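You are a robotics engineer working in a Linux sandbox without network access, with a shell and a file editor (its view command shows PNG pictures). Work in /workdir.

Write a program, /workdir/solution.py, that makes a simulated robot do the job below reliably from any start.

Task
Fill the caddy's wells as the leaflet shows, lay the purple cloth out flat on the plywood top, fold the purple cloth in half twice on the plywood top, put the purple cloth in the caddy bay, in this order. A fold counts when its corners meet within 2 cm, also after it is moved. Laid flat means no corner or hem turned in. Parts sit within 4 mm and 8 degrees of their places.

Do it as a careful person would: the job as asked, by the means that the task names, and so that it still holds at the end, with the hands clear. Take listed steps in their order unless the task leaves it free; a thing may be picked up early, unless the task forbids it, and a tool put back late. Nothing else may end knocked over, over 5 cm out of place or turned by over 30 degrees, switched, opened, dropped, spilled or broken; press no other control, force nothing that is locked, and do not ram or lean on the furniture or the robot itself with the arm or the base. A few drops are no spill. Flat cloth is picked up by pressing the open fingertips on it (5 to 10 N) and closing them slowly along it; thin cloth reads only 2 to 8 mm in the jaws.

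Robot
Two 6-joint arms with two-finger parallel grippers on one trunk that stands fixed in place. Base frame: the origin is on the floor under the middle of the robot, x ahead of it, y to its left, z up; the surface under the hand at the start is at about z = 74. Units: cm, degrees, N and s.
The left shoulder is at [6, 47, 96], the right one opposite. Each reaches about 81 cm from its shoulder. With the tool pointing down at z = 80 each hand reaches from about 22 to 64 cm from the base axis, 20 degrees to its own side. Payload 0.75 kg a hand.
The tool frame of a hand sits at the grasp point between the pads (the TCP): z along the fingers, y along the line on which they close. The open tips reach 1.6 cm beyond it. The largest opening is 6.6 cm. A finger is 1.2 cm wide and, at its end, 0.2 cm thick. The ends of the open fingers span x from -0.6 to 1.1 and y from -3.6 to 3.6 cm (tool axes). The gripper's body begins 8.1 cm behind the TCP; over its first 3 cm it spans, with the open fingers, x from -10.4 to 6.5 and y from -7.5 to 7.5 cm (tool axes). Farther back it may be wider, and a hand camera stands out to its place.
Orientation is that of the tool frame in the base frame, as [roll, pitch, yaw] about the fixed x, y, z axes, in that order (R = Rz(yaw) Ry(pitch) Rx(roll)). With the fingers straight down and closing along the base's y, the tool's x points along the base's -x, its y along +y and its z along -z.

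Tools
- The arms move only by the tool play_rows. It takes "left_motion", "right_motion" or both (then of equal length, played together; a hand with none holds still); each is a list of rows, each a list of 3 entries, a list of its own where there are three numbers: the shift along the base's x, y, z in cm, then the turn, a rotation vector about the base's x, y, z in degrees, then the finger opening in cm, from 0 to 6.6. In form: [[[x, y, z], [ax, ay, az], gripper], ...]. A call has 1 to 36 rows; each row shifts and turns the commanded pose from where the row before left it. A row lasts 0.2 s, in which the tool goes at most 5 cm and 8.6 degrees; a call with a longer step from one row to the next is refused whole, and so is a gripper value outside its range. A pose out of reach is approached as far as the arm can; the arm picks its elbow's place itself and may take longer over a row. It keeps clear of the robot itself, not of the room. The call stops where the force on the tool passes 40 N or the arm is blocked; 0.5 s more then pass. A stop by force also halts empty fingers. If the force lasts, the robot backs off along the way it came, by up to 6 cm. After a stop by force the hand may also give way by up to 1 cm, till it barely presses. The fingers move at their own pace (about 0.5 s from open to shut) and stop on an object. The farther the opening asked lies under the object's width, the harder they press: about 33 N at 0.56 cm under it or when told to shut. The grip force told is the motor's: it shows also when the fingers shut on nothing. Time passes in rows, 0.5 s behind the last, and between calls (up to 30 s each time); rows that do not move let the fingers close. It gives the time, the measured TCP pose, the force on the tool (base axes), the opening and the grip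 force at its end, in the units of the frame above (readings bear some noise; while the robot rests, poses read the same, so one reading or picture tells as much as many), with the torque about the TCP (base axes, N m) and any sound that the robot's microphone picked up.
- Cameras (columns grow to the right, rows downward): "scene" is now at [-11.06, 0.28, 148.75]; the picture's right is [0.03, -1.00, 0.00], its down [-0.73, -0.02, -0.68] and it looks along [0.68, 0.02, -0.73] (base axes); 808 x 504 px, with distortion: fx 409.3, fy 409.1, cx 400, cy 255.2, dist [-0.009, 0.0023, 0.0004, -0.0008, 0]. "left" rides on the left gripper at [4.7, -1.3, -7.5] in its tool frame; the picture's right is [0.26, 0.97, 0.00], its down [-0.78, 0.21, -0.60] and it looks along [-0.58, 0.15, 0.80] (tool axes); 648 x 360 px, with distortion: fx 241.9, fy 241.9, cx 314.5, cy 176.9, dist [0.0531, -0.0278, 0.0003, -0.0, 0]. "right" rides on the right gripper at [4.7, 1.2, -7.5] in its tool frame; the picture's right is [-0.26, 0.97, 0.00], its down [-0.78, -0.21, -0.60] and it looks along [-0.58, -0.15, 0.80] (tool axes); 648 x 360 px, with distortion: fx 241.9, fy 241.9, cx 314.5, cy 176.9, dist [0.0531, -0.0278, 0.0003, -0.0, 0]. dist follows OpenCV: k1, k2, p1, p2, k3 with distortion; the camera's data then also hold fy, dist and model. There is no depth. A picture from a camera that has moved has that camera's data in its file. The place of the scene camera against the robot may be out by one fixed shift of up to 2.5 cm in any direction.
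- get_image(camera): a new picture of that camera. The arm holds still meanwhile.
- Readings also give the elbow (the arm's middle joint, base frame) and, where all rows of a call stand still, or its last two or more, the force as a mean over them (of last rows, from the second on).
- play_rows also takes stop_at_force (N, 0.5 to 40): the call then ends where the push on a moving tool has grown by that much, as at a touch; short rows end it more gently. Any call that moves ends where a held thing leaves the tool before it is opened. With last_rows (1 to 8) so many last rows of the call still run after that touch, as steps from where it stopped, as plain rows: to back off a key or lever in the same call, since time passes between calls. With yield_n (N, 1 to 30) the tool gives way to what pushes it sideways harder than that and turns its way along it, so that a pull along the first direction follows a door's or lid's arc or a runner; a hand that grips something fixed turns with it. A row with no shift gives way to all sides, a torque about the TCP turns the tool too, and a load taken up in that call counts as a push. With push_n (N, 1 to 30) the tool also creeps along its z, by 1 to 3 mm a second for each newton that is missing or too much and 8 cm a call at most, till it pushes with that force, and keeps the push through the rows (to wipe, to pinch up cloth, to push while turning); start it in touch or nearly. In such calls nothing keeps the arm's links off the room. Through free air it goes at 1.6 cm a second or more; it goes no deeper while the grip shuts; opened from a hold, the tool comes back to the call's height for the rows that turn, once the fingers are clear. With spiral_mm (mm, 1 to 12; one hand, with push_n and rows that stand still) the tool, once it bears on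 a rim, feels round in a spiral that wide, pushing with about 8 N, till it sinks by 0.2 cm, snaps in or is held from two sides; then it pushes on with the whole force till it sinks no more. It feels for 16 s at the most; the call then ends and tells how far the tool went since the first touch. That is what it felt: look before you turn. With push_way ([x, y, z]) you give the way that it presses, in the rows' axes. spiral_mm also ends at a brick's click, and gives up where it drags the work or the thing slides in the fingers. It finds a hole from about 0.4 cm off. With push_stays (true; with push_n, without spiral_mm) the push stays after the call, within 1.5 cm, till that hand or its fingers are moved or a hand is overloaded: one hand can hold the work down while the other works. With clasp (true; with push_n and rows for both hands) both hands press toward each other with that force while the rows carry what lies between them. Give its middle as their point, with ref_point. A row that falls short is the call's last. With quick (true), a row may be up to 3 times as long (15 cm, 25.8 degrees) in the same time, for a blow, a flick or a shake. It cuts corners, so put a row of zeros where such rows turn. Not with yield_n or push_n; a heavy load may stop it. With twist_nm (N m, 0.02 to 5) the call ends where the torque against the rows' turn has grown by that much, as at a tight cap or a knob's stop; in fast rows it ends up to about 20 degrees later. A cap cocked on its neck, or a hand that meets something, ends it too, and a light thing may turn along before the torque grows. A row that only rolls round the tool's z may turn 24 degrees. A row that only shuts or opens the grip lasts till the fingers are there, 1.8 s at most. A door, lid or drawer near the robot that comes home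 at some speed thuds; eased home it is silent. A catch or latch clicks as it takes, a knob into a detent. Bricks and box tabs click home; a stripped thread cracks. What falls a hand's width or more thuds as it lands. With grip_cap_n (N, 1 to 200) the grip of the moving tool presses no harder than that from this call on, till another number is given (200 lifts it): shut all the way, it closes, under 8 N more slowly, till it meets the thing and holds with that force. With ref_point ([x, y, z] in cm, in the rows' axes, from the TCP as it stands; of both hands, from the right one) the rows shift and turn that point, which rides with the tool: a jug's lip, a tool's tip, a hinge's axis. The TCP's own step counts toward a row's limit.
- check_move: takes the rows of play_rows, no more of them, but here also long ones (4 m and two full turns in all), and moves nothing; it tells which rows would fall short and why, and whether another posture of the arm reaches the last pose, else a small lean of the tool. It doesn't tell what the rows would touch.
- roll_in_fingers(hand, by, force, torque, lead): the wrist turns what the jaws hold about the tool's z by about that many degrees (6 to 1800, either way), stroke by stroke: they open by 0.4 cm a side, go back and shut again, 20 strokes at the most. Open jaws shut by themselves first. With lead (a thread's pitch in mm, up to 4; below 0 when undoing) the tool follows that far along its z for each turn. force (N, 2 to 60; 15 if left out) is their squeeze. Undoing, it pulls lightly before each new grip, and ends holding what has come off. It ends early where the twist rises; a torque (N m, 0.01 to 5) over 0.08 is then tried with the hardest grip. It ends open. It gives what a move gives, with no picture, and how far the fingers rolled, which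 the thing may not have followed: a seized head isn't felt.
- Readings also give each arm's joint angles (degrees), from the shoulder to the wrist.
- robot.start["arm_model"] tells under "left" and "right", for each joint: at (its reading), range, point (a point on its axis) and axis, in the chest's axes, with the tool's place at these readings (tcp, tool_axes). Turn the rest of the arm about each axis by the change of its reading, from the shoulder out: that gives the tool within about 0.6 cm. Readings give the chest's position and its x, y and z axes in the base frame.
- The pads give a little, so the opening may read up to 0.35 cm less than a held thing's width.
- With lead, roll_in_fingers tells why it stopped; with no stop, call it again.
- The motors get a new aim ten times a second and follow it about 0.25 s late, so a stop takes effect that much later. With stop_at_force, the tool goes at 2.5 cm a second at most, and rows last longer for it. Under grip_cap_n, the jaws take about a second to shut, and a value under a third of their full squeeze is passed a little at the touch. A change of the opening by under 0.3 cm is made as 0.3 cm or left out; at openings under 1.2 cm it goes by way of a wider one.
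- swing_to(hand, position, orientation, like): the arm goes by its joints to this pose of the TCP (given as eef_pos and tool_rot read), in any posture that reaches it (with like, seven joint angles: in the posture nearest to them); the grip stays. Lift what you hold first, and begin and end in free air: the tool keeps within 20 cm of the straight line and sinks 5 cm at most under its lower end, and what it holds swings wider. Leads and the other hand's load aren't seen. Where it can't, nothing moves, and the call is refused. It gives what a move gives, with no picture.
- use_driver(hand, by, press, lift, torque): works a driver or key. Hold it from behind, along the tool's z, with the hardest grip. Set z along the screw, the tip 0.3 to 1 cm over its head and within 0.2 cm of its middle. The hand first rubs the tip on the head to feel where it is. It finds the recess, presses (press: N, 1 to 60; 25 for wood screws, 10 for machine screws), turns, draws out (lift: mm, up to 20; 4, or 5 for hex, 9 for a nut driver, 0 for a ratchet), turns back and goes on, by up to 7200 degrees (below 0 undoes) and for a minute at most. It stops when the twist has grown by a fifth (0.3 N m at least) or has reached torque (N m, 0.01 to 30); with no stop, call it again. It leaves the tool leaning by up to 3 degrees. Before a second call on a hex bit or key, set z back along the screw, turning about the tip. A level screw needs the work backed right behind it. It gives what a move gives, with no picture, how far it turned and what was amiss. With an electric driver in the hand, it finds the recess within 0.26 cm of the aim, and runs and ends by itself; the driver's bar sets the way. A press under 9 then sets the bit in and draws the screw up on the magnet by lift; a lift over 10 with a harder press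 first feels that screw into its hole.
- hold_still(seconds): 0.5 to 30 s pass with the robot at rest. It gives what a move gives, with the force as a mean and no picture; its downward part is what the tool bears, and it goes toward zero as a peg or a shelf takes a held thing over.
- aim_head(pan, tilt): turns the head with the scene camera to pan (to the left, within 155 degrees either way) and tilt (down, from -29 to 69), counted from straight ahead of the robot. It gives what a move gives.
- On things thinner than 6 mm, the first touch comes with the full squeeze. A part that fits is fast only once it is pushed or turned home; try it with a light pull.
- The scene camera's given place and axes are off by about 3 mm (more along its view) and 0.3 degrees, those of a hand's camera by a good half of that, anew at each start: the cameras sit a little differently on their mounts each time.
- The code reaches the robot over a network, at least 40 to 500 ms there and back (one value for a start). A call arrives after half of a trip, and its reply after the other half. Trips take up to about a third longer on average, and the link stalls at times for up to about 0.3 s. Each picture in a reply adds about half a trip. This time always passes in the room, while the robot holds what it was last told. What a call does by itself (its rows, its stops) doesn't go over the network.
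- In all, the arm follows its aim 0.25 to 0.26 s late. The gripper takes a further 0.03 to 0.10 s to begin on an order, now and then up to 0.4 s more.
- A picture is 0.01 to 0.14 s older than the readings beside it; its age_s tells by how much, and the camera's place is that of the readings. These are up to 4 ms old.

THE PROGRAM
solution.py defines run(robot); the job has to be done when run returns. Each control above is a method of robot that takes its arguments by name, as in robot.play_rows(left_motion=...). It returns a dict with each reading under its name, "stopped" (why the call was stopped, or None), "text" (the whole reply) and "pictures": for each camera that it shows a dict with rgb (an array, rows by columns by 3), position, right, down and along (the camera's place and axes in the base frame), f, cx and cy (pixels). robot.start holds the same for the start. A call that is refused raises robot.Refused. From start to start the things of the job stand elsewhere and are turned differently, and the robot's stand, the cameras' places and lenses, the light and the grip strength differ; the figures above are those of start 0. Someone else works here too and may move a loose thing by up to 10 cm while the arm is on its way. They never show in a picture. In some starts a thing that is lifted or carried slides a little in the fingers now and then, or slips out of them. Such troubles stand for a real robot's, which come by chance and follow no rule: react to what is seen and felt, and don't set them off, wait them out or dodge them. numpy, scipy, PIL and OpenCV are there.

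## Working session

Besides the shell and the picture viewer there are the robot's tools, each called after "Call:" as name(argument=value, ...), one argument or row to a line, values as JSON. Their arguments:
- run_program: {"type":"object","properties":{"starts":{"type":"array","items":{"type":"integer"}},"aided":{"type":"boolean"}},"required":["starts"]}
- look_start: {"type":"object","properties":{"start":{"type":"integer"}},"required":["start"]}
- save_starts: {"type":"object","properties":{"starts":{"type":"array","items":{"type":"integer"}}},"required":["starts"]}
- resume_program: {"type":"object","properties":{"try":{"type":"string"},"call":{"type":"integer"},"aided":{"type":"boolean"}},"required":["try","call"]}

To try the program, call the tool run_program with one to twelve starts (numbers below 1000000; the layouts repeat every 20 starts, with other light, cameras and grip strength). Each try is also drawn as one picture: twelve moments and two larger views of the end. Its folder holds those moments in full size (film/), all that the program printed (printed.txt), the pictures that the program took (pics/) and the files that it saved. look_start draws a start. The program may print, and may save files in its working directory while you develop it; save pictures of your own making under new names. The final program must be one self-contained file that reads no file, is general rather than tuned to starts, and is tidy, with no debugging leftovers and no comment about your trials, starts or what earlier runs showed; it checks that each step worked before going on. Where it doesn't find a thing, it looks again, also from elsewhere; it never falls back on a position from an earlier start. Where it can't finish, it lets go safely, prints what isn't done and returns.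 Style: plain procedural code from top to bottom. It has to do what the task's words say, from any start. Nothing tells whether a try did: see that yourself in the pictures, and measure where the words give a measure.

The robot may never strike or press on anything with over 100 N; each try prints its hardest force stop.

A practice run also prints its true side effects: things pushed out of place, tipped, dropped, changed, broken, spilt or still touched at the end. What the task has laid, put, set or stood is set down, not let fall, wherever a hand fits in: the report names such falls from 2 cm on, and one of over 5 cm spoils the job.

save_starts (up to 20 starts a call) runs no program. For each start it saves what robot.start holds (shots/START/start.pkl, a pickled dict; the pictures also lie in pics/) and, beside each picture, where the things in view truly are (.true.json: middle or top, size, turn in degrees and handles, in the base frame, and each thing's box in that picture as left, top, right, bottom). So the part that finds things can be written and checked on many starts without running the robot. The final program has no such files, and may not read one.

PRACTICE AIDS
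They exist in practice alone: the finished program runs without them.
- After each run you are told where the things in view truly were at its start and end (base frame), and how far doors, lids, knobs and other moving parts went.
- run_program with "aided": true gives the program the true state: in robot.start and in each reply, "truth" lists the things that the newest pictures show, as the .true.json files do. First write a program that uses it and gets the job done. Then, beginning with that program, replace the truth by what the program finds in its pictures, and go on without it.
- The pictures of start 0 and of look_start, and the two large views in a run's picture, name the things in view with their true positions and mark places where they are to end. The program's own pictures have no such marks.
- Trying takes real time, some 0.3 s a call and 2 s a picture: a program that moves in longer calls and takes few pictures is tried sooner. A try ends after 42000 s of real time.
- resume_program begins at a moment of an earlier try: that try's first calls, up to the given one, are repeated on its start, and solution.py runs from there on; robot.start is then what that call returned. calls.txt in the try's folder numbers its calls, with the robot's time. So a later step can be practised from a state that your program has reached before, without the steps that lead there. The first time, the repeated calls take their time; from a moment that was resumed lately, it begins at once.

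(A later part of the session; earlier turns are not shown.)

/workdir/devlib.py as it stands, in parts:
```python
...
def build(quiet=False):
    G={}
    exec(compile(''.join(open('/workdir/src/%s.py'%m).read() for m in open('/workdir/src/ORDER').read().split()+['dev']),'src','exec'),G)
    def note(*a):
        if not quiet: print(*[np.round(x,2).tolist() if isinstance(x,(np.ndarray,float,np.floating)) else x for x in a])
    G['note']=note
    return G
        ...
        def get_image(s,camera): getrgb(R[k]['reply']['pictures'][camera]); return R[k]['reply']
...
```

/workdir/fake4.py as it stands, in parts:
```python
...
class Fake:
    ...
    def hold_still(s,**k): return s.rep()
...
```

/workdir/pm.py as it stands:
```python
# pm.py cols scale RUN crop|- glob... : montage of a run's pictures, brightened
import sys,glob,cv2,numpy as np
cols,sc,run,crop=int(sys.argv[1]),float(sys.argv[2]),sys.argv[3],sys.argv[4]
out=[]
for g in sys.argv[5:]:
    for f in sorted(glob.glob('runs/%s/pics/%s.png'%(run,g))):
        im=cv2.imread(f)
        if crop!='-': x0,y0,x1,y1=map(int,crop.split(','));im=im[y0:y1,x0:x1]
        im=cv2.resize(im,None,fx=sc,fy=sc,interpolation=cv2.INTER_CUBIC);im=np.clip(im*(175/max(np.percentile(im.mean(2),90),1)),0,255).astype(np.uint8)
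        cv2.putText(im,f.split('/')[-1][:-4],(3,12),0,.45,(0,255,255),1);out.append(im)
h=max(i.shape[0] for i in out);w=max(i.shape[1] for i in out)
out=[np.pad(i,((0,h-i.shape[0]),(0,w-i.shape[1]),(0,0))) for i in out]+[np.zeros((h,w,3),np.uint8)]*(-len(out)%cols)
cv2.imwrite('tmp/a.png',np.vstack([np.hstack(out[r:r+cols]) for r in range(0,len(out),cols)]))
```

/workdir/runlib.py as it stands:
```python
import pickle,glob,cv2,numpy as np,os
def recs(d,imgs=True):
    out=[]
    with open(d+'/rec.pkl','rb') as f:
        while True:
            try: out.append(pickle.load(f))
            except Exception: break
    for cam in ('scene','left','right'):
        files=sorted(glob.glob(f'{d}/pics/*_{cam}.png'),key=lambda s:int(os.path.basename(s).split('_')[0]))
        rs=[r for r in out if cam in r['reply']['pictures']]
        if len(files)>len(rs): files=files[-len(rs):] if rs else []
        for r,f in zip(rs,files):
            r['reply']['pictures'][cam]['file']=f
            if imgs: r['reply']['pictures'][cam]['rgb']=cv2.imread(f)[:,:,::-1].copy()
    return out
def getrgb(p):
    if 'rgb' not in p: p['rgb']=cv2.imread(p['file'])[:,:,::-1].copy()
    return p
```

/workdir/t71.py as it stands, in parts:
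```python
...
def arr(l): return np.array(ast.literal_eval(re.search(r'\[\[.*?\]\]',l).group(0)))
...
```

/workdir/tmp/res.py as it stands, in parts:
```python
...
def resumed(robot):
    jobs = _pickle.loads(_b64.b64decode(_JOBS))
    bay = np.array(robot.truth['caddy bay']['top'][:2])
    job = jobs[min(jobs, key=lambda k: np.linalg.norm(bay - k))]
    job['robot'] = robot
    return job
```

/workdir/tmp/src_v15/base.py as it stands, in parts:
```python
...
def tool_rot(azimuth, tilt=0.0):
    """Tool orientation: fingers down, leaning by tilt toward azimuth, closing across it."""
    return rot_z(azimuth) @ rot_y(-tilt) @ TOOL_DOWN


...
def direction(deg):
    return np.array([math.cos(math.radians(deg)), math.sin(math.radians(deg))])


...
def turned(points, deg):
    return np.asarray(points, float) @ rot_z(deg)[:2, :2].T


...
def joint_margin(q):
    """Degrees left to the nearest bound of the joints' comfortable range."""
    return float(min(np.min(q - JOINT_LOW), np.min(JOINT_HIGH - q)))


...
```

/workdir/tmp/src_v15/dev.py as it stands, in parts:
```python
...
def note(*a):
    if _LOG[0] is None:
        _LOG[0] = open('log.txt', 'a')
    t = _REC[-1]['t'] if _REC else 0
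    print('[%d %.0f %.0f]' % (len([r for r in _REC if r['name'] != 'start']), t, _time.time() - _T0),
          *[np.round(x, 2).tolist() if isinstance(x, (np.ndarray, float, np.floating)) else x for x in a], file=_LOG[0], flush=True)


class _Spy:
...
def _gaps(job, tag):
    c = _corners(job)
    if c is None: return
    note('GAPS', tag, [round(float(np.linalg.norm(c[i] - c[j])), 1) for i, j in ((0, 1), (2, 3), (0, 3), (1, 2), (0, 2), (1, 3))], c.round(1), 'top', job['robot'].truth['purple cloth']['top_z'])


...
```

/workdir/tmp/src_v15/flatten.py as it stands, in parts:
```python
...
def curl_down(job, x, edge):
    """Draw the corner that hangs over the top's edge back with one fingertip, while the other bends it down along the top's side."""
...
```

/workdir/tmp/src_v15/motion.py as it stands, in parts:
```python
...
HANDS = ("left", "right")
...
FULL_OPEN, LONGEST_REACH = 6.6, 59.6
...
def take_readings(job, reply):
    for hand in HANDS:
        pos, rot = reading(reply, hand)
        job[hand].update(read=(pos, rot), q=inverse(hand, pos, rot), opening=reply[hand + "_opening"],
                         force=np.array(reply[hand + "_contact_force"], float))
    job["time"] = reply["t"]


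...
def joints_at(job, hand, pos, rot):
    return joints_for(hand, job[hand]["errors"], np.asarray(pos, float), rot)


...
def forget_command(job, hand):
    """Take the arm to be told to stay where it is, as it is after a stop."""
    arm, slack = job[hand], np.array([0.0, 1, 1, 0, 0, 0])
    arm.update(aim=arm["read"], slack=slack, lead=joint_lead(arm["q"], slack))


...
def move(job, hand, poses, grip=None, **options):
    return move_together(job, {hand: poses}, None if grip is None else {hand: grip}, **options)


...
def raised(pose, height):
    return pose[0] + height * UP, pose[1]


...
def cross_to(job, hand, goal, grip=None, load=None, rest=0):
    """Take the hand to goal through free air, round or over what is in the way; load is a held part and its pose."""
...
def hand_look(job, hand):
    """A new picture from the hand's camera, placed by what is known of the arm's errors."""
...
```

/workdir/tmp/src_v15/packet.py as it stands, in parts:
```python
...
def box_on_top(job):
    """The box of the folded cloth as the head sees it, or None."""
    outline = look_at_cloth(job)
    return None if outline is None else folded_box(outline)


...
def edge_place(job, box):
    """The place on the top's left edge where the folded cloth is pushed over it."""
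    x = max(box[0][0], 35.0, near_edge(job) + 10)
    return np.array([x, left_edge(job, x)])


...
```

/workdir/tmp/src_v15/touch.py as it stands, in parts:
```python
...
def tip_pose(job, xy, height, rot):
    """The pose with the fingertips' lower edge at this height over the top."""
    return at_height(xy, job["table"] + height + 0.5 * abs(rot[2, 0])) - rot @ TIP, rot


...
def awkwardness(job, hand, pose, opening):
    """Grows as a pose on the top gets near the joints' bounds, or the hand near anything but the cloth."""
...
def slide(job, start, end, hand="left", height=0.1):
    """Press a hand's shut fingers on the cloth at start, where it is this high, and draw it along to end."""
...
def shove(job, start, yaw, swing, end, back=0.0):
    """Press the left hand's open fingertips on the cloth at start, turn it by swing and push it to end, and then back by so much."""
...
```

```bash
cd /workdir && cat > t88.py <<'E'
import re,ast,glob,sys,numpy as np
from t71 import arr
for d in sorted(sum([glob.glob('runs/%s_start*'%r) for r in sys.argv[1:]],[])):
    try: L=open(d+'/log.txt').read().split('\n')
    except: continue
    c=None;s='';first=False
    for l in L:
        if ' SEE ' in l and '[[' in l:
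            c=arr(l);w=l.split();sh,sp=float(w[4]),float(w[5])
            s+=' %d/%d'%(sh*100,sp) if first or not s else ' %d'%(sh*100);first=False
        elif ' gathered ' in l and c is not None and l.count('(')==1 and 'FLAPS' not in l:
            g=ast.literal_eval(l[l.index('[('):])[0];dd=np.linalg.norm(c[:,:2]-g[0][:2],axis=1);k=dd.argmin()
            s+=' P%s(%.1f,%.2f)'%('ABCD'[k],dd[k],g[1]);first=True
        elif ' lay ' in l: s+='>' if '[1.0' in l.split('lay')[1][:6] else '<'
        elif 'FLAPS over' in l: s+=' EDGE'
        elif 'GAPS flat' in l: s+=' FLAT';break
    if s: print(d[5:].replace('_start',':'),s)
E
python3 t88.py 030 031 036 041 | cut -c1-330
```

```text
030:0  28/28 PD(2.2,0.16)> 65/38 81 87 96 FLAT
030:1  20/22 PD(5.2,0.80)> 35/35 PB(2.9,0.17)< 51/36 PD(1.9,0.70)> 35/34 35 34 35 35 42 PC(2.8,0.28)> 48/41 56 64 90 91 92 92 91 91 EDGE 97 97 97 97 98 FLAT
030:10  27/22 PD(2.3,0.23)> 53/38 54 61 69 80 82 81 83 96 95 88 98 98 97 99 FLAT
030:12  24/23 PD(2.8,0.94)< 37/30 PB(7.4,0.84)> 39/33 PD(1.7,0.17)< 52/37 59 91 97 98 98 FLAT
030:15  20/24 PD(1.5,0.89)< 40/32 PB(2.4,0.26)> 61/38 87 96 97 98 FLAT
030:16  26/27 PD(4.5,0.20)> 40/37 40 40 49 PC(2.7,0.35)> 50/38 68 81 79 91 92 92 91 EDGE 98 97 97 98 FLAT
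030:17  23/23 PD(3.8,0.78)> 38/35 PB(2.6,0.22)< 41/32 PD(2.9,0.22)> 47/40 55 96 97 FLAT
030:2  21/25 PD(0.7,0.36)< 45/35 PB(2.6,0.24)> 53/37 64 72 70 82 88 EDGE 96 96 97 96 97 EDGE 97 97 EDGE 97 97 EDGE 97 98 98 EDGE 98 98 98 EDGE
030:4  21/21 PD(2.8,0.24)> 42/34 PB(3.2,0.33)< 43/34 PD(2.9,0.24)> 54/38 56 86 87 97 97 96 97 97 97 97 97 97 98 FLAT
030:6  21/24 PD(4.4,0.32)< 36/31 PB(2.2,0.23)> 61/39 78 98 98 98 FLAT
030:7  20/21 PD(3.6,0.28)> 38/33 PB(3.1,0.87)< 36/31 PC(2.5,0.87)> 32/33 35 60 57 61 56 54 PB(0.1,0.81)< 36/28 PD(5.4,0.25)> 46/31 PA(7.1,0.28)< 41/32 49 53 47 PD(6.3,0.37)< 30/29 PB(2.1,0.90)> 41/37 40 37 38 PA(3.0,0.28)> 27/25 PD(3.0,0.28)>
030:8  20/24 PD(3.2,0.83)< 46/35 PB(2.4,0.22)> 62/40 66 86 99 99 98 FLAT
031:41  21/22 PD(5.5,0.63)> 55/36 PB(2.8,0.24)< 75/39 95 97 98 FLAT
031:42  21/25 PD(0.7,0.56)< 41/34 PB(2.8,0.33)> 48/36 PD(1.3,0.33)< 54/35 63 75 75 77 86 86 88 86 EDGE 97 98 98 97 96 98 EDGE 99 96 99 97 97 96 99 97 100 97 98 96 98 96 100 97 98 97
031:43  19/25 PD(1.4,0.84)> 36/35 PB(3.0,0.84)< 36/34 PD(5.6,0.22)> 41/34 47 55 56 65 61 63 63 64 62 64 66 66 57 PC(2.4,0.25)> 42/40 41 48 51 92 93 93 92 89 88 82 EDGE 94 94 95 95 92 92 93 93 EDGE 97
031:45  21/23 PD(2.9,0.86)> 27/30 PA(2.8,0.28)< 40/31 PD(5.7,0.38)> 42/33 62 69 65 72 69 69 PC(2.7,0.24)> 56/40 88 94 94 95 95 95 95 94 EDGE 96 95 97 95 93 97 EDGE 98 97 94 94 FLAT
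031:47  20/21 PD(3.6,0.26)> 42/35 PB(5.1,0.42)< 44/34 PD(1.8,0.22)> 55/39 73 97 92 84 FLAT
031:49  21/24 PD(2.5,0.18)> 46/37 44 63 95 96 97 97 FLAT
031:51  25/22 PD(2.8,0.27)< 39/33 PB(0.5,0.70)> 56/37 72 96 96 97 96 97 97 97 EDGE 98 94 98 98 97 98 FLAT
031:53  22/23 PD(2.4,0.24)> 43/39 56 95 96 96 97 94 94 95 98 99 99 99 FLAT
031:54  25/26 PD(2.9,0.27)> 31/31 PB(2.4,0.00) PB(3.1,0.82)< 44/32 PC(3.7,0.75)> 52/34 70 82 88 87 89 87 89 88 89 88 90 88 90 89 89 PA(3.2,0.24)< 38/37 45 55 60 93 94 97 97 98 97 98 94 96 95 94 EDGE 98 98
031:56  26/27 PD(4.4,0.32)< 32/29 PA(1.0,0.25)> 38/33 PD(2.9,0.36)< 37/33 34 53 54 PC(2.0,1.10)< 7/13 PB(3.8,0.00) PB(3.3,0.00) PB(2.5,0.27)> 41/35 PA(3.2,0.27)< 51/41 54 96 97 97 FLAT
031:58  21/21 PD(2.8,0.23)> 51/35 PB(3.2,0.76)< 46/35 PD(2.8,0.23)> 56/38 76 95 96 97 97 FLAT
031:59  19/23 PD(1.5,0.31)> 38/35 PB(3.4,0.39)< 42/38 60 59 62 62 63 61 PD(2.7,0.27)> 36/37 38 94 96 96 96 97 FLAT
036:61  20/22 PD(5.7,0.85)> 40/31 PB(3.1,0.55)< 34/34 PD(5.4,0.30)> 49/33 72 72 72 72 73 PC(2.1,0.20)> 48/38 51 66 66 68 62 69 PA(3.2,0.25)< 41/38 37 90 95 94 94 93 93 EDGE 96 96 96 96 FLAT
036:62  21/25 PD(1.1,0.37)< 54/35 PB(2.3,0.24)> 60/38 68 96 96 98 97 97 98 96 98 EDGE 99 98 99 98 FLAT
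036:64  21/21 PD(2.8,0.26)> 52/35 PB(3.0,0.26)< 69/39 90 96 98 97 98 FLAT
036:66  21/24 PD(4.3,0.99)< 46/36 PB(2.6,0.26)> 56/40 71 76 78 78 75 PA(2.9,0.26)< 42/38 46 48 47 47 PB(1.9,0.20)> 60/40 66 83 90 89 92 91 92 92 86 EDGE 95 97 97 98 FLAT
036:72  24/23 PD(2.7,0.31)< 35/32 PB(3.1,0.20)> 53/37 63 66 65 64 71 PB(2.2,0.75)< 39/34 PD(6.0,0.88)> 47/34 PB(2.1,0.19)< 55/36 71 88 91 92 92 92 93 93 93 EDGE 96 98 96 FLAT
041:101  21/22 PD(5.1,0.78)> 28/32 PB(3.2,0.51)< 27/29 PD(6.6,0.39)> 32/30 32 35 40 41 41 PB(4.6,0.39)> 32/30 PD(3.4,0.23)< 52/38 56 83 87 86 87 88 EDGE 97 98 FLAT
041:103  19/25 PD(1.4,0.80)> 36/35 PB(3.2,1.06)< 32/31 PD(0.9,0.83)> 37/34 45 56 60 51 PA(0.8,0.26)< 37/36 PC(2.4,0.90)> 42/38 41 45 43 45 45 42 45 PB(1.5,0.19)> 34/29 PB(1.6,0.38)< 41/32 PD(2.4,0.22)> 46/36 42 49 66 89 92 92 96 96 EDGE 89 96 95 EDGE 96 96 97 93 94 97 96 EDGE 98 94 94 EDGE 91 95 94 97 88 FLAT
041:107  20/21 PD(3.5,0.24)> 46/37 57 63 62 65 60 PC(2.9,0.24)> 34/32 PA(5.9,0.84)< 36/32 PC(3.0,0.24)> 35/31 39 44 45 44 44 PB(2.7,0.24)> 46/36 PD(2.7,0.20)< 49/38 61 65 69 67 69 96 91 88 FLAT
041:109  21/24 PD(2.6,0.18)> 42/37 41 62 83 96 96 96 FLAT
041:112  24/23 PD(1.9,0.87)< 35/31 PB(2.0,0.25)> 56/39 60 75 76 76 77 79 96 97 98 98 FLAT
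041:113  22/23 PD(2.6,0.25)> 51/39 52 65 65 67 68 66 68 71 PB(2.8,0.23)< 65/39 74 96 96 98 98 FLAT
041:115  20/24 PD(1.7,0.39)< 38/32 PB(3.8,0.22)> 40/33 PD(2.5,0.27)< 38/30 61 71 71 68 77 94 95 95 95 94 94 95 95 92 EDGE 97 96 FLAT
041:116  27/27 PD(4.7,0.27)< 43/34 PB(2.4,0.24)> 51/38 52 55 57 75 74 79 86 84 87 79 84 80 82 82 EDGE 95 96 96 97 96 97 94 88 94 97 97 97 98 98 98 FLAT
041:119  19/23 PD(1.6,0.75)> 37/37 46 80 81 86 84 82 82 83 EDGE 84 83 85 84 97 96 96 98 98 98 FLAT
```

```bash
cd /workdir && cat jobat.py exp_q0.py exp_q3.py mk.sh && cat src/motion.py
```

```text
# jobat.py run:recindex ... -> tmp/res.py with the job as it was after that record; prints the call number to resume from
import sys,os,pickle,base64,numpy as np,traceback
from runlib import *
class Stop(BaseException): pass
def job_at(d,n):
    R=recs('/workdir/runs/'+d,False);G={}
    exec(compile(open('/workdir/runs/%s/solution.py'%d).read(),'s.py','exec'),G)
    def give(r):
        for p in r['reply']['pictures'].values():
            if 'file' in p: getrgb(p)
        return r['reply']
    class Rb:
        class Refused(Exception): pass
        k=0
        def __getattr__(s,name):
            def call(**a):
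                s.k+=1
                if s.k>n: raise Stop()
                assert R[s.k]['name']==name,(s.k,name,R[s.k]['name'])
                return give(R[s.k])
            return call
    rb=Rb();rb.start=give(R[0]);here=os.getcwd();os.chdir('/tmp')
    if os.path.exists('log.txt'): os.remove('log.txt')
    found={}
    def tracer(frame,event,arg):
        if event=='return' and frame.f_code.co_name in('new_job','resumed'): found['job']=arg
    sys.setprofile(tracer)
    try: G['run'](rb)
    except Stop: pass
    finally: sys.setprofile(None);os.chdir(here)
    job=found['job'];truth=job.pop('robot').truth
    calls=len(open('/workdir/runs/%s/calls.txt'%d).read().strip().split('\n'))
    return job,truth,calls-(len(R)-1)+n
if __name__=='__main__':
    out={}
    for a in sys.argv[1:]:
        d,n=a.split(':');job,truth,call=job_at(d,int(n))
        out[tuple(truth['caddy bay']['top'][:2])]=job;print(d,'resume at call',call,truth['purple cloth'])
    open('tmp/res.py','w').write('''
import base64 as _b64
_JOBS = %r


def resumed(robot):
    jobs = _pickle.loads(_b64.b64decode(_JOBS))
    bay = np.array(robot.truth['caddy bay']['top'][:2])
    job = jobs[min(jobs, key=lambda k: np.linalg.norm(bay - k))]
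    job['robot'] = robot
    return job
'''%base64.b64encode(pickle.dumps(out)).decode())


import base64 as _b64


def _truth(job, k):
    scene_look(job)
    return _corners(job)


def _report(job, tag):
    c = _truth(job, 0)
    S = [np.linalg.norm(c[i] - c[(i + 1) % 4]) for i in range(4)]
    note('STATE', tag, c.round(2), 'sides', np.round(S, 1), 'diag', np.linalg.norm(c[0, :2] - c[2, :2]), np.linalg.norm(c[1, :2] - c[3, :2]), 'tip', fingertips(job, 'left'), job['left']['opening'], job['left']['force'])
    return c


def _nominal(c, k):
    """true place of corner k if flat, from its two neighbours"""
    a, b = c[(k + 1) % 4, :2], c[(k + 3) % 4, :2]
    m = (a + b) / 2
    out = turned(unit(a - b), 90)
    out *= np.sign(out @ (c[k, :2] - m))
    return m + out * math.sqrt(max(29.4 ** 2 - (np.linalg.norm(a - b) / 2) ** 2, 1)), heading(-out)


def _views(job, xy, azimuths, tilt=-12, high=3.5):
    for az in azimuths:
        pose = tip_pose(job, xy + direction(az) * 1.5, high, tool_rot(az, tilt))
        if joint_margin(joints_at(job, 'left', *pose)) < 0:
            pose = reaching_pose(job, 'left', xy + direction(az) * 1.5, high, tool_rot(az, 0))
        cross_to(job, 'left', pose, FULL_OPEN, rest=2)
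        hand_look(job, 'left')
        note('VIEW', az)


def _resumed(robot):
    robot = _Spy(robot)
    r = dict(robot.hold_still(seconds=0.5))
    if '_JOB' in globals():
        job = _pickle.loads(_b64.b64decode(_JOB))
        job['robot'] = robot
        take_readings(job, r)
        for hand in HANDS:
            forget_command(job, hand)
            job[hand]['grip'] = round(job[hand]['opening'], 1)
        return job
    r['pictures'] = {h: robot.get_image(camera=h)['pictures'][h] for h in HANDS}
    robot.start = r
    job = new_job(robot)
    job['left']['grip'] = round(job['left']['opening'], 1)
    move_together(job, {hand: [(PARK[hand], tool_rot(0))] for hand in HANDS}, step=4.8, turn=8)
    find_caddy(job)
    _shift(job)
    for hand in HANDS:
        calibrate(job, hand)
        park(job, hand)
    _pickle.dump({k: v for k, v in job.items() if k != 'robot'}, open('job.pkl', 'wb'))
    return job


DEV_LIMIT = 900


def run(robot):
    job = _resumed(robot)
    job['seated'] = set(PARTS)
    flat = lay_flat(job, folding_place(job))
    note('FLAT', flat)
    _gaps(job, 'flat')
#!/bin/sh
# mk.sh exp.py : dev build
cd /workdir
cat $(for m in $(cat src/ORDER); do echo src/$m.py; done) src/dev.py "$@" > solution.py && python3 -m py_compile solution.py && wc -l solution.py


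# ------------------------------------------------------------------ moving

HANDS = ("left", "right")
PARK = {"left": np.array([28.0, 58.0, 106.0]), "right": np.array([28.0, -62.0, 106.0])}
FULL_OPEN, LONGEST_REACH = 6.6, 59.6
TIP = np.array([0.65, 0.0, 1.55])


def take_readings(job, reply):
    for hand in HANDS:
        pos, rot = reading(reply, hand)
        job[hand].update(read=(pos, rot), q=inverse(hand, pos, rot), opening=reply[hand + "_opening"],
                         force=np.array(reply[hand + "_contact_force"], float))
    job["time"] = reply["t"]


def new_job(robot):
    job = {"robot": robot, "table": 74.0, "light": {}, "loose": {}, "seated": set(), "leaflet": None}
    for hand in HANDS:
        pos, rot = reading(robot.start, hand)
        cam = camera_of(robot.start["pictures"][hand])
        job[hand] = {"grip": FULL_OPEN, "errors": np.zeros(len(ERROR_SPREAD)), "sightings": [],
                     "mount": (rot.T @ (cam["pos"] - pos), cam["axes"] @ rot)}
    take_readings(job, robot.start)
    for hand in HANDS:
        forget_command(job, hand)
    return job


def tool_pose(job, hand):
    return true_pose(hand, job[hand]["errors"], job[hand]["q"])


def aimed_pose(job, hand):
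    return true_pose(hand, job[hand]["errors"], inverse(hand, *job[hand]["aim"]))


def joints_at(job, hand, pos, rot):
    return joints_for(hand, job[hand]["errors"], np.asarray(pos, float), rot)


def joint_lead(q, slack):
    """How far beyond q the joints must be told to go, against their load and their friction; slack is the way each last turned."""
    dip, roll, bend = np.radians([q[1] + q[2] - 90, q[3], q[4]])
    on_elbow = 1.2 * np.cos(dip) + 0.23 * (np.cos(dip) * np.cos(bend) - np.sin(dip) * np.sin(bend) * np.cos(roll))
    on_shoulder = 0.68 * math.sin(math.radians(q[1] + ELBOW_OFFSET)) + on_elbow / 3
    return slack * [0.12, 0.12 + 0.72 * abs(on_shoulder), 0.32, 0.1, 0.15, 0.15] - [0, 1.3 * on_shoulder, 0.39 * on_elbow, 0, 0, 0]


def forget_command(job, hand):
    """Take the arm to be told to stay where it is, as it is after a stop."""
    arm, slack = job[hand], np.array([0.0, 1, 1, 0, 0, 0])
    arm.update(aim=arm["read"], slack=slack, lead=joint_lead(arm["q"], slack))


def led_rows(arm, hand, rows, moving):
    """The rows to send so that the arm follows the given ones, each with the arm's state after it.

    A move gets one more row in front, which takes up the joints' friction."""
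    aims = [arm["aim"]]
    for shift, turn, _ in rows:
        aims.append((aims[-1][0] + shift, rot_vec(turn) @ aims[-1][1]))
    joints = np.array([inverse(hand, *aim) for aim in aims])
    steps = [(k + 1, joints[k + 1] - joints[k], row[2]) for k, row in enumerate(rows)]
    slack, lead = arm["slack"], arm["lead"]
    command = forward(hand, joints[0] + lead)
    sent = []
    for k, turning, grip in [(0, *steps[0][1:])] * moving + steps:
        slack = np.clip(slack + turning / 0.05, -1, 1)
        lacking = (joint_lead(joints[k], slack) - lead) * moving
        for share in (1.0, 0.6, 0.3, 0.0):
            pos, rot = forward(hand, joints[k] + lead + share * lacking)
            shift, turn = pos - command[0], vec_rot(rot @ command[1].T)
            excess = max(np.linalg.norm(shift) / 4.97, np.linalg.norm(turn) / 8.55, 1.0)
            if excess == 1.0:
                break
        lead, command = lead + share * lacking, (pos, rot)
        sent.append(([(shift / excess).round(4).tolist(), (turn / excess).round(4).tolist(), float(grip)],
                     {"aim": aims[k], "slack": slack, "lead": lead, "grip": grip}))
    return sent


def play_together(job, motions, **options):
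    """Play rows on one or both hands and keep track of where they are aimed. Gives why it stopped early, or None."""
    moving = any(np.any(shift) or np.any(turn) for rows in motions.values() for shift, turn, _ in rows)
    sent = {hand: led_rows(job[hand], hand, rows, moving) for hand, rows in motions.items()}
    for first in range(0, len(next(iter(sent.values()))), 36):
        chunks = {hand: steps[first:first + 36] for hand, steps in sent.items()}
        reply = job["robot"].play_rows(**options, **{hand + "_motion": [row for row, _ in steps] for hand, steps in chunks.items()})
        take_readings(job, reply)
        job["text"] = reply["text"]  # DEV
        stopped = reply["stopped"] or ("out of reach" if "out of reach" in reply["text"] else None)
        for hand, steps in chunks.items():
            arm = job[hand]
            arm.update(steps[-1][1])
            if "push_n" in options:
                arm["aim"] = (at_height(arm["aim"][0], arm["read"][0][2]), arm["aim"][1])
            if stopped or np.linalg.norm(arm["aim"][0] - arm["read"][0]) > 6.0:
                if not stopped: note("ASTRAY", hand, arm["aim"][0], arm["read"][0])  # DEV
                forget_command(job, hand)
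        if stopped:
            note("STOPPED", list(motions), stopped[:90], [(tool_pose(job, h)[0].round(1), job[h]["force"]) for h in motions])
            return stopped
    return None


def play(job, hand, rows, **options):
    return play_together(job, {hand: rows}, **options)


def still_rows(grip, count):
    return [(np.zeros(3), np.zeros(3), grip)] * count


def leg_poses(hand, start_q, goal_q, count):
    """Poses along a straight line of the TCP, the tool turning as the joints would, kept within the arm's reach."""
    start, goal = forward(hand, start_q)[0], forward(hand, goal_q)[0]
    poses = []
    for share in np.arange(1, count + 1) / count:
        rot = forward(hand, start_q + (goal_q - start_q) * share)[1]
        pos = start + (goal - start) * share
        wrist = pos - rot[:, 2] * HAND_LENGTH - SHOULDER[hand]
        poses.append((pos - unit(wrist) * max(0.0, np.linalg.norm(wrist) - LONGEST_REACH), rot))
    return poses


def leg_rows(hand, aim, goal_q, count, grip):
    poses = [aim] + leg_poses(hand, inverse(hand, *aim), goal_q, count)
    return [(b[0] - a[0], vec_rot(b[1] @ a[1].T), grip) for a, b in zip(poses, poses[1:])], poses[-1]


def move_together(job, paths, grips=None, step=4.0, turn=7.5, rest=0, **options):
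    """Take one or both tools through lists of true poses, leg by leg, with at most step cm and turn degrees a row."""
    grips = {hand: job[hand]["grip"] for hand in paths} | (grips or {})
    aims = {hand: job[hand]["aim"] for hand in paths}
    motions = {hand: [] for hand in paths}
    for goals in zip(*paths.values()):
        joints = {hand: joints_at(job, hand, *goal) for hand, goal in zip(paths, goals)}
        count = 1
        while True:
            legs = {hand: leg_rows(hand, aims[hand], joints[hand], count, grips[hand]) for hand in paths}
            excess = max(max(np.linalg.norm(shift) / step, np.linalg.norm(swing) / turn)
                         for rows, _ in legs.values() for shift, swing, _ in rows)
            if excess <= 1.0 or count > 200:
                break
            count = max(count + 1, int(count * excess))
        for hand, (rows, aim) in legs.items():
            motions[hand] += rows
            aims[hand] = aim
    return play_together(job, {hand: rows + still_rows(grips[hand], rest) for hand, rows in motions.items()}, **options)


def move(job, hand, poses, grip=None, **options):
    return move_together(job, {hand: poses}, None if grip is None else {hand: grip}, **options)


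def set_grip(job, hand, grip, rows=2, **options):
    return play(job, hand, still_rows(grip, rows), **options)


def resync(job, hands, gain=1.0):
    """Count further moves from where the resting hands have got to, which takes out their lag."""
    for hand in hands:
        (pos, rot), (read_pos, read_rot) = job[hand]["aim"], job[hand]["read"]
        job[hand]["aim"] = (pos + gain * (read_pos - pos), rot_vec(gain * vec_rot(read_rot @ rot.T)) @ rot)


def arrive(job, poses, tolerance, tries=3, **options):
    """Bring the hands to these poses, correcting until they are within tolerance of them in the level."""
    for _ in range(tries):
        stopped = move_together(job, {hand: [pose] for hand, pose in poses.items()}, rest=2, **options)
        miss = max(np.linalg.norm((tool_pose(job, hand)[0] - pose[0])[:2]) for hand, pose in poses.items())
        note("arrive", [(tool_pose(job, hand)[0] - pose[0]).round(2).tolist() for hand, pose in poses.items()])
        resync(job, poses, 0.8)
        if miss < tolerance or stopped:
            break
    return miss


def raised(pose, height):
    return pose[0] + height * UP, pose[1]


def backed(pose, distance):
    return pose[0] - distance * pose[1][:, 2], pose[1]


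def run_up(job, hand, pose, onward):
    """A pose short of this one, from which every joint arrives turning the way that it will go on."""
    q = joints_at(job, hand, *pose)
    way = joints_at(job, hand, *onward) - q
    return true_pose(hand, job[hand]["errors"], q - np.where(way > -0.05, 1, -1) * np.maximum(np.abs(way), 0.4))


def withdraw(job, hand, poses, step=2.5):
    """Take the hand out into free air, and make sure that it has got there."""
    move(job, hand, poses, step=step, rest=2)
    short = np.linalg.norm(aimed_pose(job, hand)[0] - tool_pose(job, hand)[0])
    note("withdrawn", tool_pose(job, hand)[0] - aimed_pose(job, hand)[0])
    resync(job, [hand])
    if short > 0.6:
        move(job, hand, poses[-1:], rest=1)


def joint_path(job, hand, start, goal):
    """Poses from start to goal along which every joint turns evenly."""
    first, last = joints_at(job, hand, *start), joints_at(job, hand, *goal)
    probes = [forward(hand, first + (last - first) * share) for share in np.linspace(0, 1, 9)]
    count = max(max(np.linalg.norm(b[0] - a[0]) / 4.2, np.linalg.norm(vec_rot(b[1] @ a[1].T)) / 7.6)
                for a, b in zip(probes, probes[1:])) * 8
    shares = np.linspace(0, 1, int(count) + 2)[1:]
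    return [true_pose(hand, job[hand]["errors"], first + (last - first) * share) for share in shares]


def path_clearance(job, poses, points, without=None):
    placed = np.array([pos + points @ rot.T for pos, rot in poses])
    return np.minimum(clearance(job, placed, without), ground_clearance(job, placed)).min(1)


def path_margin(job, poses, points, without):
    """By how much a path keeps its distance from things: 2 cm, or less near its ends if they lie nearer."""
    poses = poses[:1] + [pose for a, b in zip(poses, poses[1:]) for pose in (((a[0] + b[0]) / 2, a[1]), b)]
    room = path_clearance(job, poses, points, without)
    places = np.array([pos for pos, _ in poses])
    wanted = [room[end] + 0.15 * np.linalg.norm(places - places[end], axis=1) for end in (0, -1)]
    return np.min(room + 0.15 - np.minimum(np.minimum(*wanted), 2.0))


def cross_to(job, hand, goal, grip=None, load=None, rest=0):
    """Take the hand to goal through free air, round or over what is in the way; load is a held part and its pose."""
    points = hand_points(job[hand]["opening"] if load else FULL_OPEN)
    if load:
        points = np.vstack([points] + [load[1] + piece_corners(piece) @ load[2].T for piece in PARTS[load[0]]])
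    start = aimed_pose(job, hand)
    halfway = true_pose(hand, job[hand]["errors"], (joints_at(job, hand, *start) + joints_at(job, hand, *goal)) / 2)
    best = (-np.inf,)
    for back, up, ends in ((0, 0, 0), (0, 2, 0), (0, 3, 2), (5, 3, 0), (4, 8, 4), (10, 4, 0), (10, 10, 7), (16, 8, 3)):
        middle = (np.maximum(halfway[0] + [-back, 0, up], [24, -np.inf, 0]), halfway[1])
        stops = [start] + [raised(start, ends)] * (ends > 0) + [middle] * (up > 0) + [raised(goal, ends)] * (ends > 0) + [goal]
        poses = [pose for a, b in zip(stops, stops[1:]) for pose in joint_path(job, hand, a, b)]
        margin = path_margin(job, [start] + poses, points, load and load[0]) - 0.01 * (back + up + ends)
        best = max(best, (margin, poses), key=lambda choice: choice[0])
        if margin > -0.05:
            break
    if up: note("cross", hand, back, up, best[0])  # DEV
    return move(job, hand, best[1], grip, step=4.8, turn=8.3, rest=rest)


def park(job, hand):
    pose = aimed_pose(job, hand)
    if pose[0][2] < job["table"] + 12:
        move(job, hand, [backed(pose, 3), raised(backed(pose, 6), job["table"] + 8 - pose[0][2])])
    cross_to(job, hand, (PARK[hand], tool_rot(0)))


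def hand_look(job, hand):
    """A new picture from the hand's camera, placed by what is known of the arm's errors."""
    arm = job[hand]
    cam = camera_of(job["robot"].get_image(camera=hand)["pictures"][hand])
    rot = cam["axes"].T @ arm["mount"][1]
    pos = cam["pos"] - rot @ arm["mount"][0]
    arm.update(read=(pos, rot), q=inverse(hand, pos, rot))
    cam.update(hidden=finger_mask(cam, pos, rot, arm["opening"]), q=arm["q"], hand=hand, light=job["light"].get(hand))
    return placed_camera(job, cam)


def placed_camera(job, cam):
    arm = job[cam["hand"]]
    pos, axes = true_camera(cam["hand"], arm["errors"], cam["q"], arm["mount"])
    return dict(cam, pos=pos, axes=axes)


def scene_look(job):
    cam = camera_of(job["robot"].get_image(camera="scene")["pictures"]["scene"])
    return dict(moved(cam, job["scene_error"]), light=job["light"].get("scene"))


def viewing_pose(job, hand, target, distance, rot):
    """The tool pose at which the hand's camera sees target clear of the fingers."""
    eye = job[hand]["mount"][0]
    return np.asarray(target, float) - rot @ (unit([-0.3, -0.08 * eye[1], 0.95]) * distance + eye), rot
```

```bash
cd /workdir && python3 jobat.py 041_start115:358 && cat > exp_r1.py <<'E'


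DEV_LIMIT = 2000


def _side(job, corner, azimuth, tilt=45, far=4.0):
    pose = tip_pose(job, corner - direction(azimuth) * far, 1.0, tool_rot(azimuth, tilt))
    q = joints_at(job, 'left', *pose)
    note('SIDE', azimuth, tilt, 'margin', joint_margin(q), q, awkwardness(job, 'left', pose, FULL_OPEN))
    if awkwardness(job, 'left', pose, FULL_OPEN) < 20:
        cross_to(job, 'left', raised(pose, 4), FULL_OPEN)
        move(job, 'left', [pose], rest=2)
        hand_look(job, 'left')
        move(job, 'left', [raised(pose, 5)])


def run(robot):
    robot = _Spy(robot)
    robot.hold_still(seconds=0.5)
    scene = robot.get_image(camera='scene')
    job = resumed(robot)
    take_readings(job, scene if 'left_eef_pos' in scene else robot.hold_still(seconds=0.5))
    for hand in HANDS:
        forget_command(job, hand)
    box = box_on_top(job)
    _gaps(job, 'strip')
    corner = box[0] + turned(box[2] / 2, box[1])
    for az in (-90, -45):
        _side(job, corner, az)
    for attempt in range(2):
        middle, yaw, size = box
        x, edge = edge_place(job, box)
        shove(job, middle + turned([0, size[1] / 2 - 7.8], yaw), yaw, -yaw, np.array([x, edge - 2.3]), 10 if attempt == 0 else 2.0)
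        if attempt:
            curl_down(job, x + 6, edge)
            slide(job, np.array([x, edge - 22]), np.array([x, edge - 32]))
        box = box_on_top(job)
        _gaps(job, 'after %d' % attempt)
        _side(job, box[0] + turned(box[2] / 2, box[1]), -90)
E
./mk.sh tmp/res.py exp_r1.py
```

```text
041_start115 resume at call 358 {'name': 'purple cloth', 'centre': [34.1, 14.7, 74.3], 'corners': [[41.4, 0.1, 74.2], [40.8, 29.5, 74.3], [26.2, 29.3, 75.1], [27.1, -0.4, 74.8]], 'top_z': 75.3, 'own_corners': [[40.8, 29.5, 74.3], [41.1, 0.5, 74.3], [41.4, 0.1, 74.2], [39.3, 28.0, 74.7]], 'lies_open': 0.51}
3193 solution.py
```

Call:
resume_program(
  try="041_start115",
  call=358,
  aided=true,
)

```text
start 115: the program ran to its end; ended at 843 s after 50 calls; force stops 1, the hardest at 49 N; side effects: none; picture: runs/043_start115/film.png
truly, at the start (base frame, cm): wax tin middle [23.5, -53.4, 76.4], turned 83.0 degrees; pocket lube can middle [28.8, -39.9, 79.6], turned -173.0 degrees; tyre sealant bottle middle [49.7, -50.3, 78.6], turned 140.0 degrees; chrome polish bottle middle [44.2, -39.8, 78.9], turned -99.0 degrees; visor spray bottle middle [51.2, -35.8, 79.0], turned 10.0 degrees; touch-up paint bottle middle [27.0, -30.3, 77.4], turned -88.0 degrees; spare bulb case middle [55.4, -43.7, 76.9], turned -121.0 degrees; purple cloth middle [36.0, 13.9, 76.1], its own corners [[31.0, 13.5, 74.1], [34.5, 4.4, 74.1], [29.8, 14.0, 76.4], [45.8, 21.8, 74.1]], 19% lying open; plywood top top [51.0, -5.0, 74.0], turned -90.0 degrees; caddy bay top [29.6, -15.0, 74.4], turned -90.0 degrees; care kit caddy middle [36.0, -15.0, 75.5], turned -90.0 degrees; leaflet middle [71.9, -16.2, 87.3], turned -87.0 degrees
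truly, at the end (base frame, cm): wax tin middle [48.8, -8.5, 76.8], turned 53.0 degrees; pocket lube can middle [49.2, -15.8, 80.0], turned -160.0 degrees; tyre sealant bottle middle [49.1, -22.3, 79.0], turned -90.0 degrees; chrome polish bottle middle [42.6, -8.2, 79.3], turned -90.0 degrees; visor spray bottle middle [42.7, -14.2, 79.4], turned -65.0 degrees; touch-up paint bottle middle [42.9, -18.8, 77.8], turned -57.0 degrees; spare bulb case middle [42.8, -23.0, 77.3], turned -90.0 degrees; purple cloth middle [35.6, 51.7, 73.2], its own corners [[42.1, 61.0, 66.9], [42.6, 38.3, 74.4], [42.9, 37.9, 74.2], [40.9, 61.1, 67.9]], 41% lying open; plywood top top [51.0, -5.0, 74.0], turned -90.0 degrees; caddy bay top [29.6, -15.0, 74.4], turned -90.0 degrees
```

```bash
cd /workdir && cut -c1-230 runs/043_start115/log.txt && python3 pm.py 3 0.7 043_start115 - '*_left'
```

```text
[5 756 792] GAPS strip [29.0, 28.0, 2.2, 0.5, 29.4, 27.6] [[41.8, 30.0, 74.3], [42.1, 1.0, 74.3], [42.4, 0.6, 74.2], [40.3, 28.5, 74.7]] top 75.3
[5 756 792] SIDE -90 45 margin 25.12 [-1.33, 34.04, 119.26, 61.55, 51.96, -142.88] 4.29
[9 766 798] SIDE -45 45 margin -22.75 [11.42, 25.75, 146.54, 137.75, 39.16, -170.83] 222.75
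[13 778 822] shoved [-0.51, 0.38, 0.0] [-0.41, 0.02] [-0.28, -1.05, -0.06]
[15 778 825] FLAPS over left tip [36.0, 58.0, 74.7] hold 3.98 A[6.9, 4.9, -2.9] B[5.2, -22.7, 0.2] C[5.5, -23.0, 0.1] D[5.4, 4.2, -2.1] top 75.3
[19 785 839] GAPS after 0 [28.5, 27.8, 1.8, 0.5, 28.9, 27.4] [[42.0, 56.4, 74.6], [42.8, 27.9, 74.3], [43.1, 27.5, 74.1], [40.7, 55.2, 74.9]] top 75.3
[19 785 839] SIDE -90 45 margin 21.57 [-37.28, 44.43, 94.27, 32.34, 76.21, -145.36] 4.36
[27 805 864] shoved [-0.36, 0.4, 0.0] [-0.37, -0.14] [0.42, -1.06, 0.23]
[29 805 868] FLAPS over left tip [36.1, 57.9, 74.7] hold 4.05 A[7.0, 4.5, -3.8] B[6.5, -22.2, 0.2] C[6.8, -22.6, 0.1] D[5.6, 4.2, -2.9] top 75.3
[34 816 891] arrive [[0.09, 0.16, 0.14]]
[37 820 901] CURLING outer [42.06, 1.04, -0.2] force [5.6, 8.6, 7.7] corner [-0.21, 1.23, -6.1] edge err -0.33
[39 823 909] CURLING outer [42.01, 0.96, -1.21] force [6.9, 11.8, 3.1] corner [1.23, 2.23, -7.0] edge err -0.33
[43 832 925] STOPPED ['left'] stopped in row 8 (left hand): the force on the tool passed its limit at 49 N (the readings [(array([36.7, 36.4, 76. ]), array([10.5, -8.4, -3.6]))]
[43 832 925] slid [0.25, 8.57, 0.47]
[46 836 929] GAPS after 1 [23.9, 24.1, 1.6, 0.5, 24.2, 23.8] [[43.1, 61.5, 66.9], [43.6, 38.8, 74.4], [43.9, 38.4, 74.2], [41.9, 61.6, 67.9]] top 75.3
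[46 836 929] SIDE -90 45 margin 16.78 [-40.1, 49.22, 83.53, 29.99, 82.24, -143.64] 4.31
```

View /workdir/tmp/a.png

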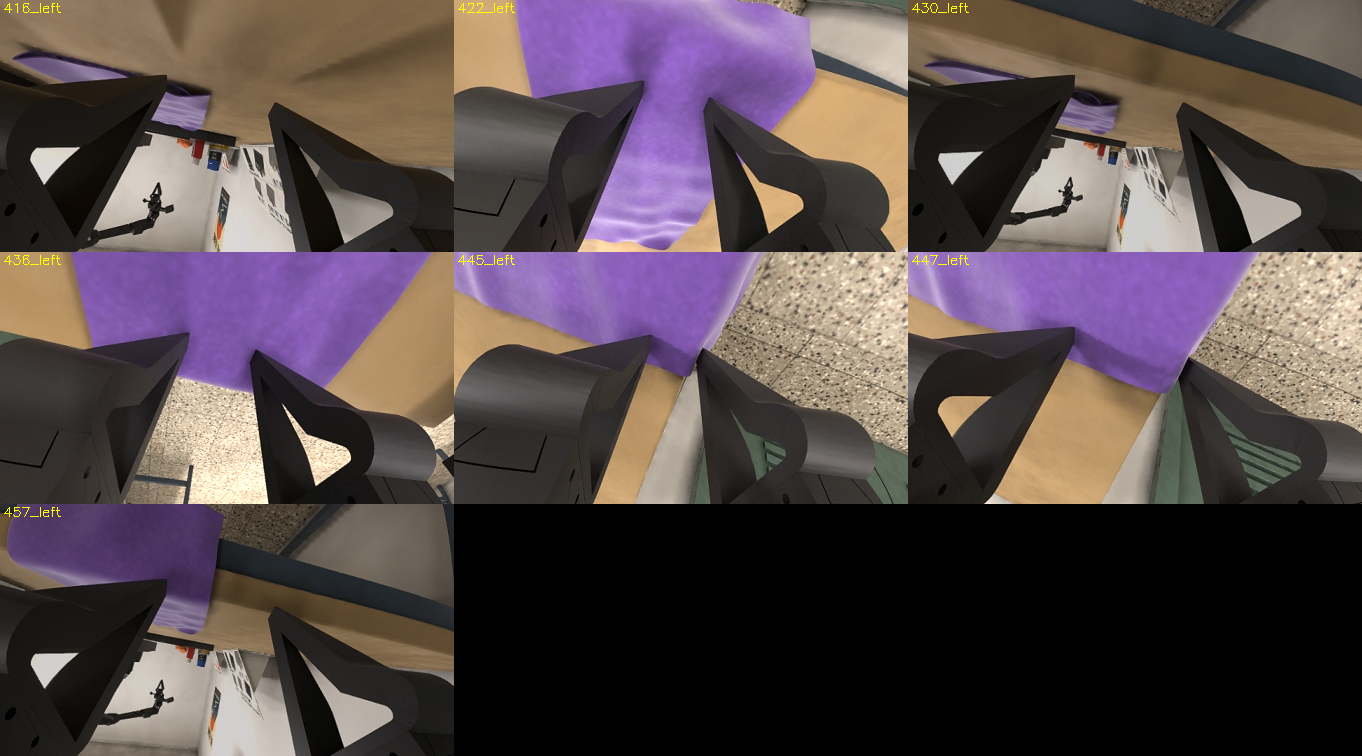

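```bash
cd /workdir && cat > t89.py <<'E'
# close-ups before each hang pinch, rectified, with truth
import re,ast,glob,sys,numpy as np,cv2
from runlib import *
from devlib import *
from t71 import arr
G=build()
print([k for k in dir() if not k.startswith('_')])
E
cat devlib.py; cat src/camera.py | head -80
```

```text
import numpy as np
def build(quiet=False):
    G={}
    exec(compile(''.join(open('/workdir/src/%s.py'%m).read() for m in open('/workdir/src/ORDER').read().split()+['dev']),'src','exec'),G)
    def note(*a):
        if not quiet: print(*[np.round(x,2).tolist() if isinstance(x,(np.ndarray,float,np.floating)) else x for x in a])
    G['note']=note
    return G
def cam_at(G,job,R,k,hand):
    from runlib import getrgb
    class Rb:
        truth={}
        def get_image(s,camera): getrgb(R[k]['reply']['pictures'][camera]); return R[k]['reply']
    job['robot']=Rb()
    if hand=='scene': return G['scene_look'](job)
    job[hand]['opening']=6.6
    return G['hand_look'](job,hand)


# ----------------------------------------------------------------- cameras

def camera_of(picture):
    """The picture with its camera's place and axes as arrays."""
    axes = np.array([picture["right"], picture["down"], picture["along"]], float)
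    u, _, vt = np.linalg.svd(axes)
    return {"rgb": picture["rgb"], "pos": np.array(picture["position"], float), "axes": u @ vt,
            "f": np.array([picture["f"], picture.get("fy", picture["f"])], float),
            "centre": np.array([picture["cx"], picture["cy"]], float),
            "dist": np.array(picture.get("dist", np.zeros(5)), float)}


def distort(cam, x, y):
    k1, k2, p1, p2, k3 = cam["dist"]
    r2 = np.minimum(x * x + y * y, 2.6)
    gain = 1 + r2 * (k1 + r2 * (k2 + r2 * k3))
    return (x * gain + 2 * p1 * x * y + p2 * (r2 + 2 * x * x),
            y * gain + p1 * (r2 + 2 * y * y) + 2 * p2 * x * y)


def project(cam, points):
    local = (np.asarray(points, float) - cam["pos"]) @ cam["axes"].T
    depth = np.maximum(local[..., 2], 0.3)
    return np.stack(distort(cam, local[..., 0] / depth, local[..., 1] / depth), -1) * cam["f"] + cam["centre"]


def rays(cam, pixels):
    seen = (np.asarray(pixels, float) - cam["centre"]) / cam["f"]
    x, y = seen[..., 0], seen[..., 1]
    for _ in range(8):
        dx, dy = distort(cam, x, y)
        x, y = x + seen[..., 0] - dx, y + seen[..., 1] - dy
    return np.stack([x, y, np.ones_like(x)], -1) @ cam["axes"]


def on_plane(cam, pixels, z):
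    """Where the pixels' rays meet the level plane at height z."""
    way = rays(cam, pixels)
    return cam["pos"] + way * ((z - cam["pos"][2]) / np.minimum(way[..., 2], -1e-3))[..., None]


def sample(image, pixels):
    pixels = np.asarray(pixels, np.float32)
    flat = pixels.reshape(-1, 2)
    padded = np.zeros((-(-len(flat) // 1024) * 1024, 2), np.float32)
    padded[:len(flat)] = flat
    values = cv2.remap(image, padded.reshape(-1, 1024, 2), None, cv2.INTER_LINEAR, borderMode=cv2.BORDER_REPLICATE)
    return values.reshape((-1,) + image.shape[2:])[:len(flat)].reshape(pixels.shape[:-1] + image.shape[2:])


def in_picture(cam, pixels, margin=2):
    rows, cols = cam["rgb"].shape[:2]
    u, v = pixels[..., 0], pixels[..., 1]
    return (u >= margin) & (u <= cols - 1 - margin) & (v >= margin) & (v <= rows - 1 - margin)


def moved(cam, change):
    """The camera shifted (cm) and turned about its own place (degrees)."""
    return dict(cam, pos=cam["pos"] + change[:3], axes=cam["axes"] @ rot_vec(change[3:]).T)


FINGER_SHAPES = ([(0.0, -0.2, 1.75), (1.3, -0.2, 1.75), (0.0, 0.3, 1.75), (1.3, 0.3, 1.75), (2.5, 0.2, -4.0),
                  (2.5, 2.2, -4.0), (-0.5, -0.1, -4.0), (-0.5, 2.2, -4.0)],
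                 [(2.5, 0.2, -3.9), (2.5, 2.6, -3.9), (-0.5, -0.1, -3.9), (-0.5, 2.6, -3.9), (3.1, 0.2, -4.9),
                  (3.1, 2.8, -4.9), (2.9, 0.2, -6.3), (2.9, 2.8, -6.3), (-1.5, -0.1, -7.5), (-1.5, 2.8, -7.5)])


def blot(mask, cam, corners, grow=0):
    """Mark in mask what the convex body with these corners covers."""
    corners = np.asarray(corners, float)
    depth = (corners - cam["pos"]) @ cam["axes"][2]
    if depth.max() < 0.3:
        return
    hull = cv2.convexHull(np.clip(project(cam, corners), -3000, 3000).round().astype(np.int32))
    cv2.fillConvexPoly(mask, hull, 1)
    if grow:
        cv2.polylines(mask, [hull], True, 1, 2 * grow)
```

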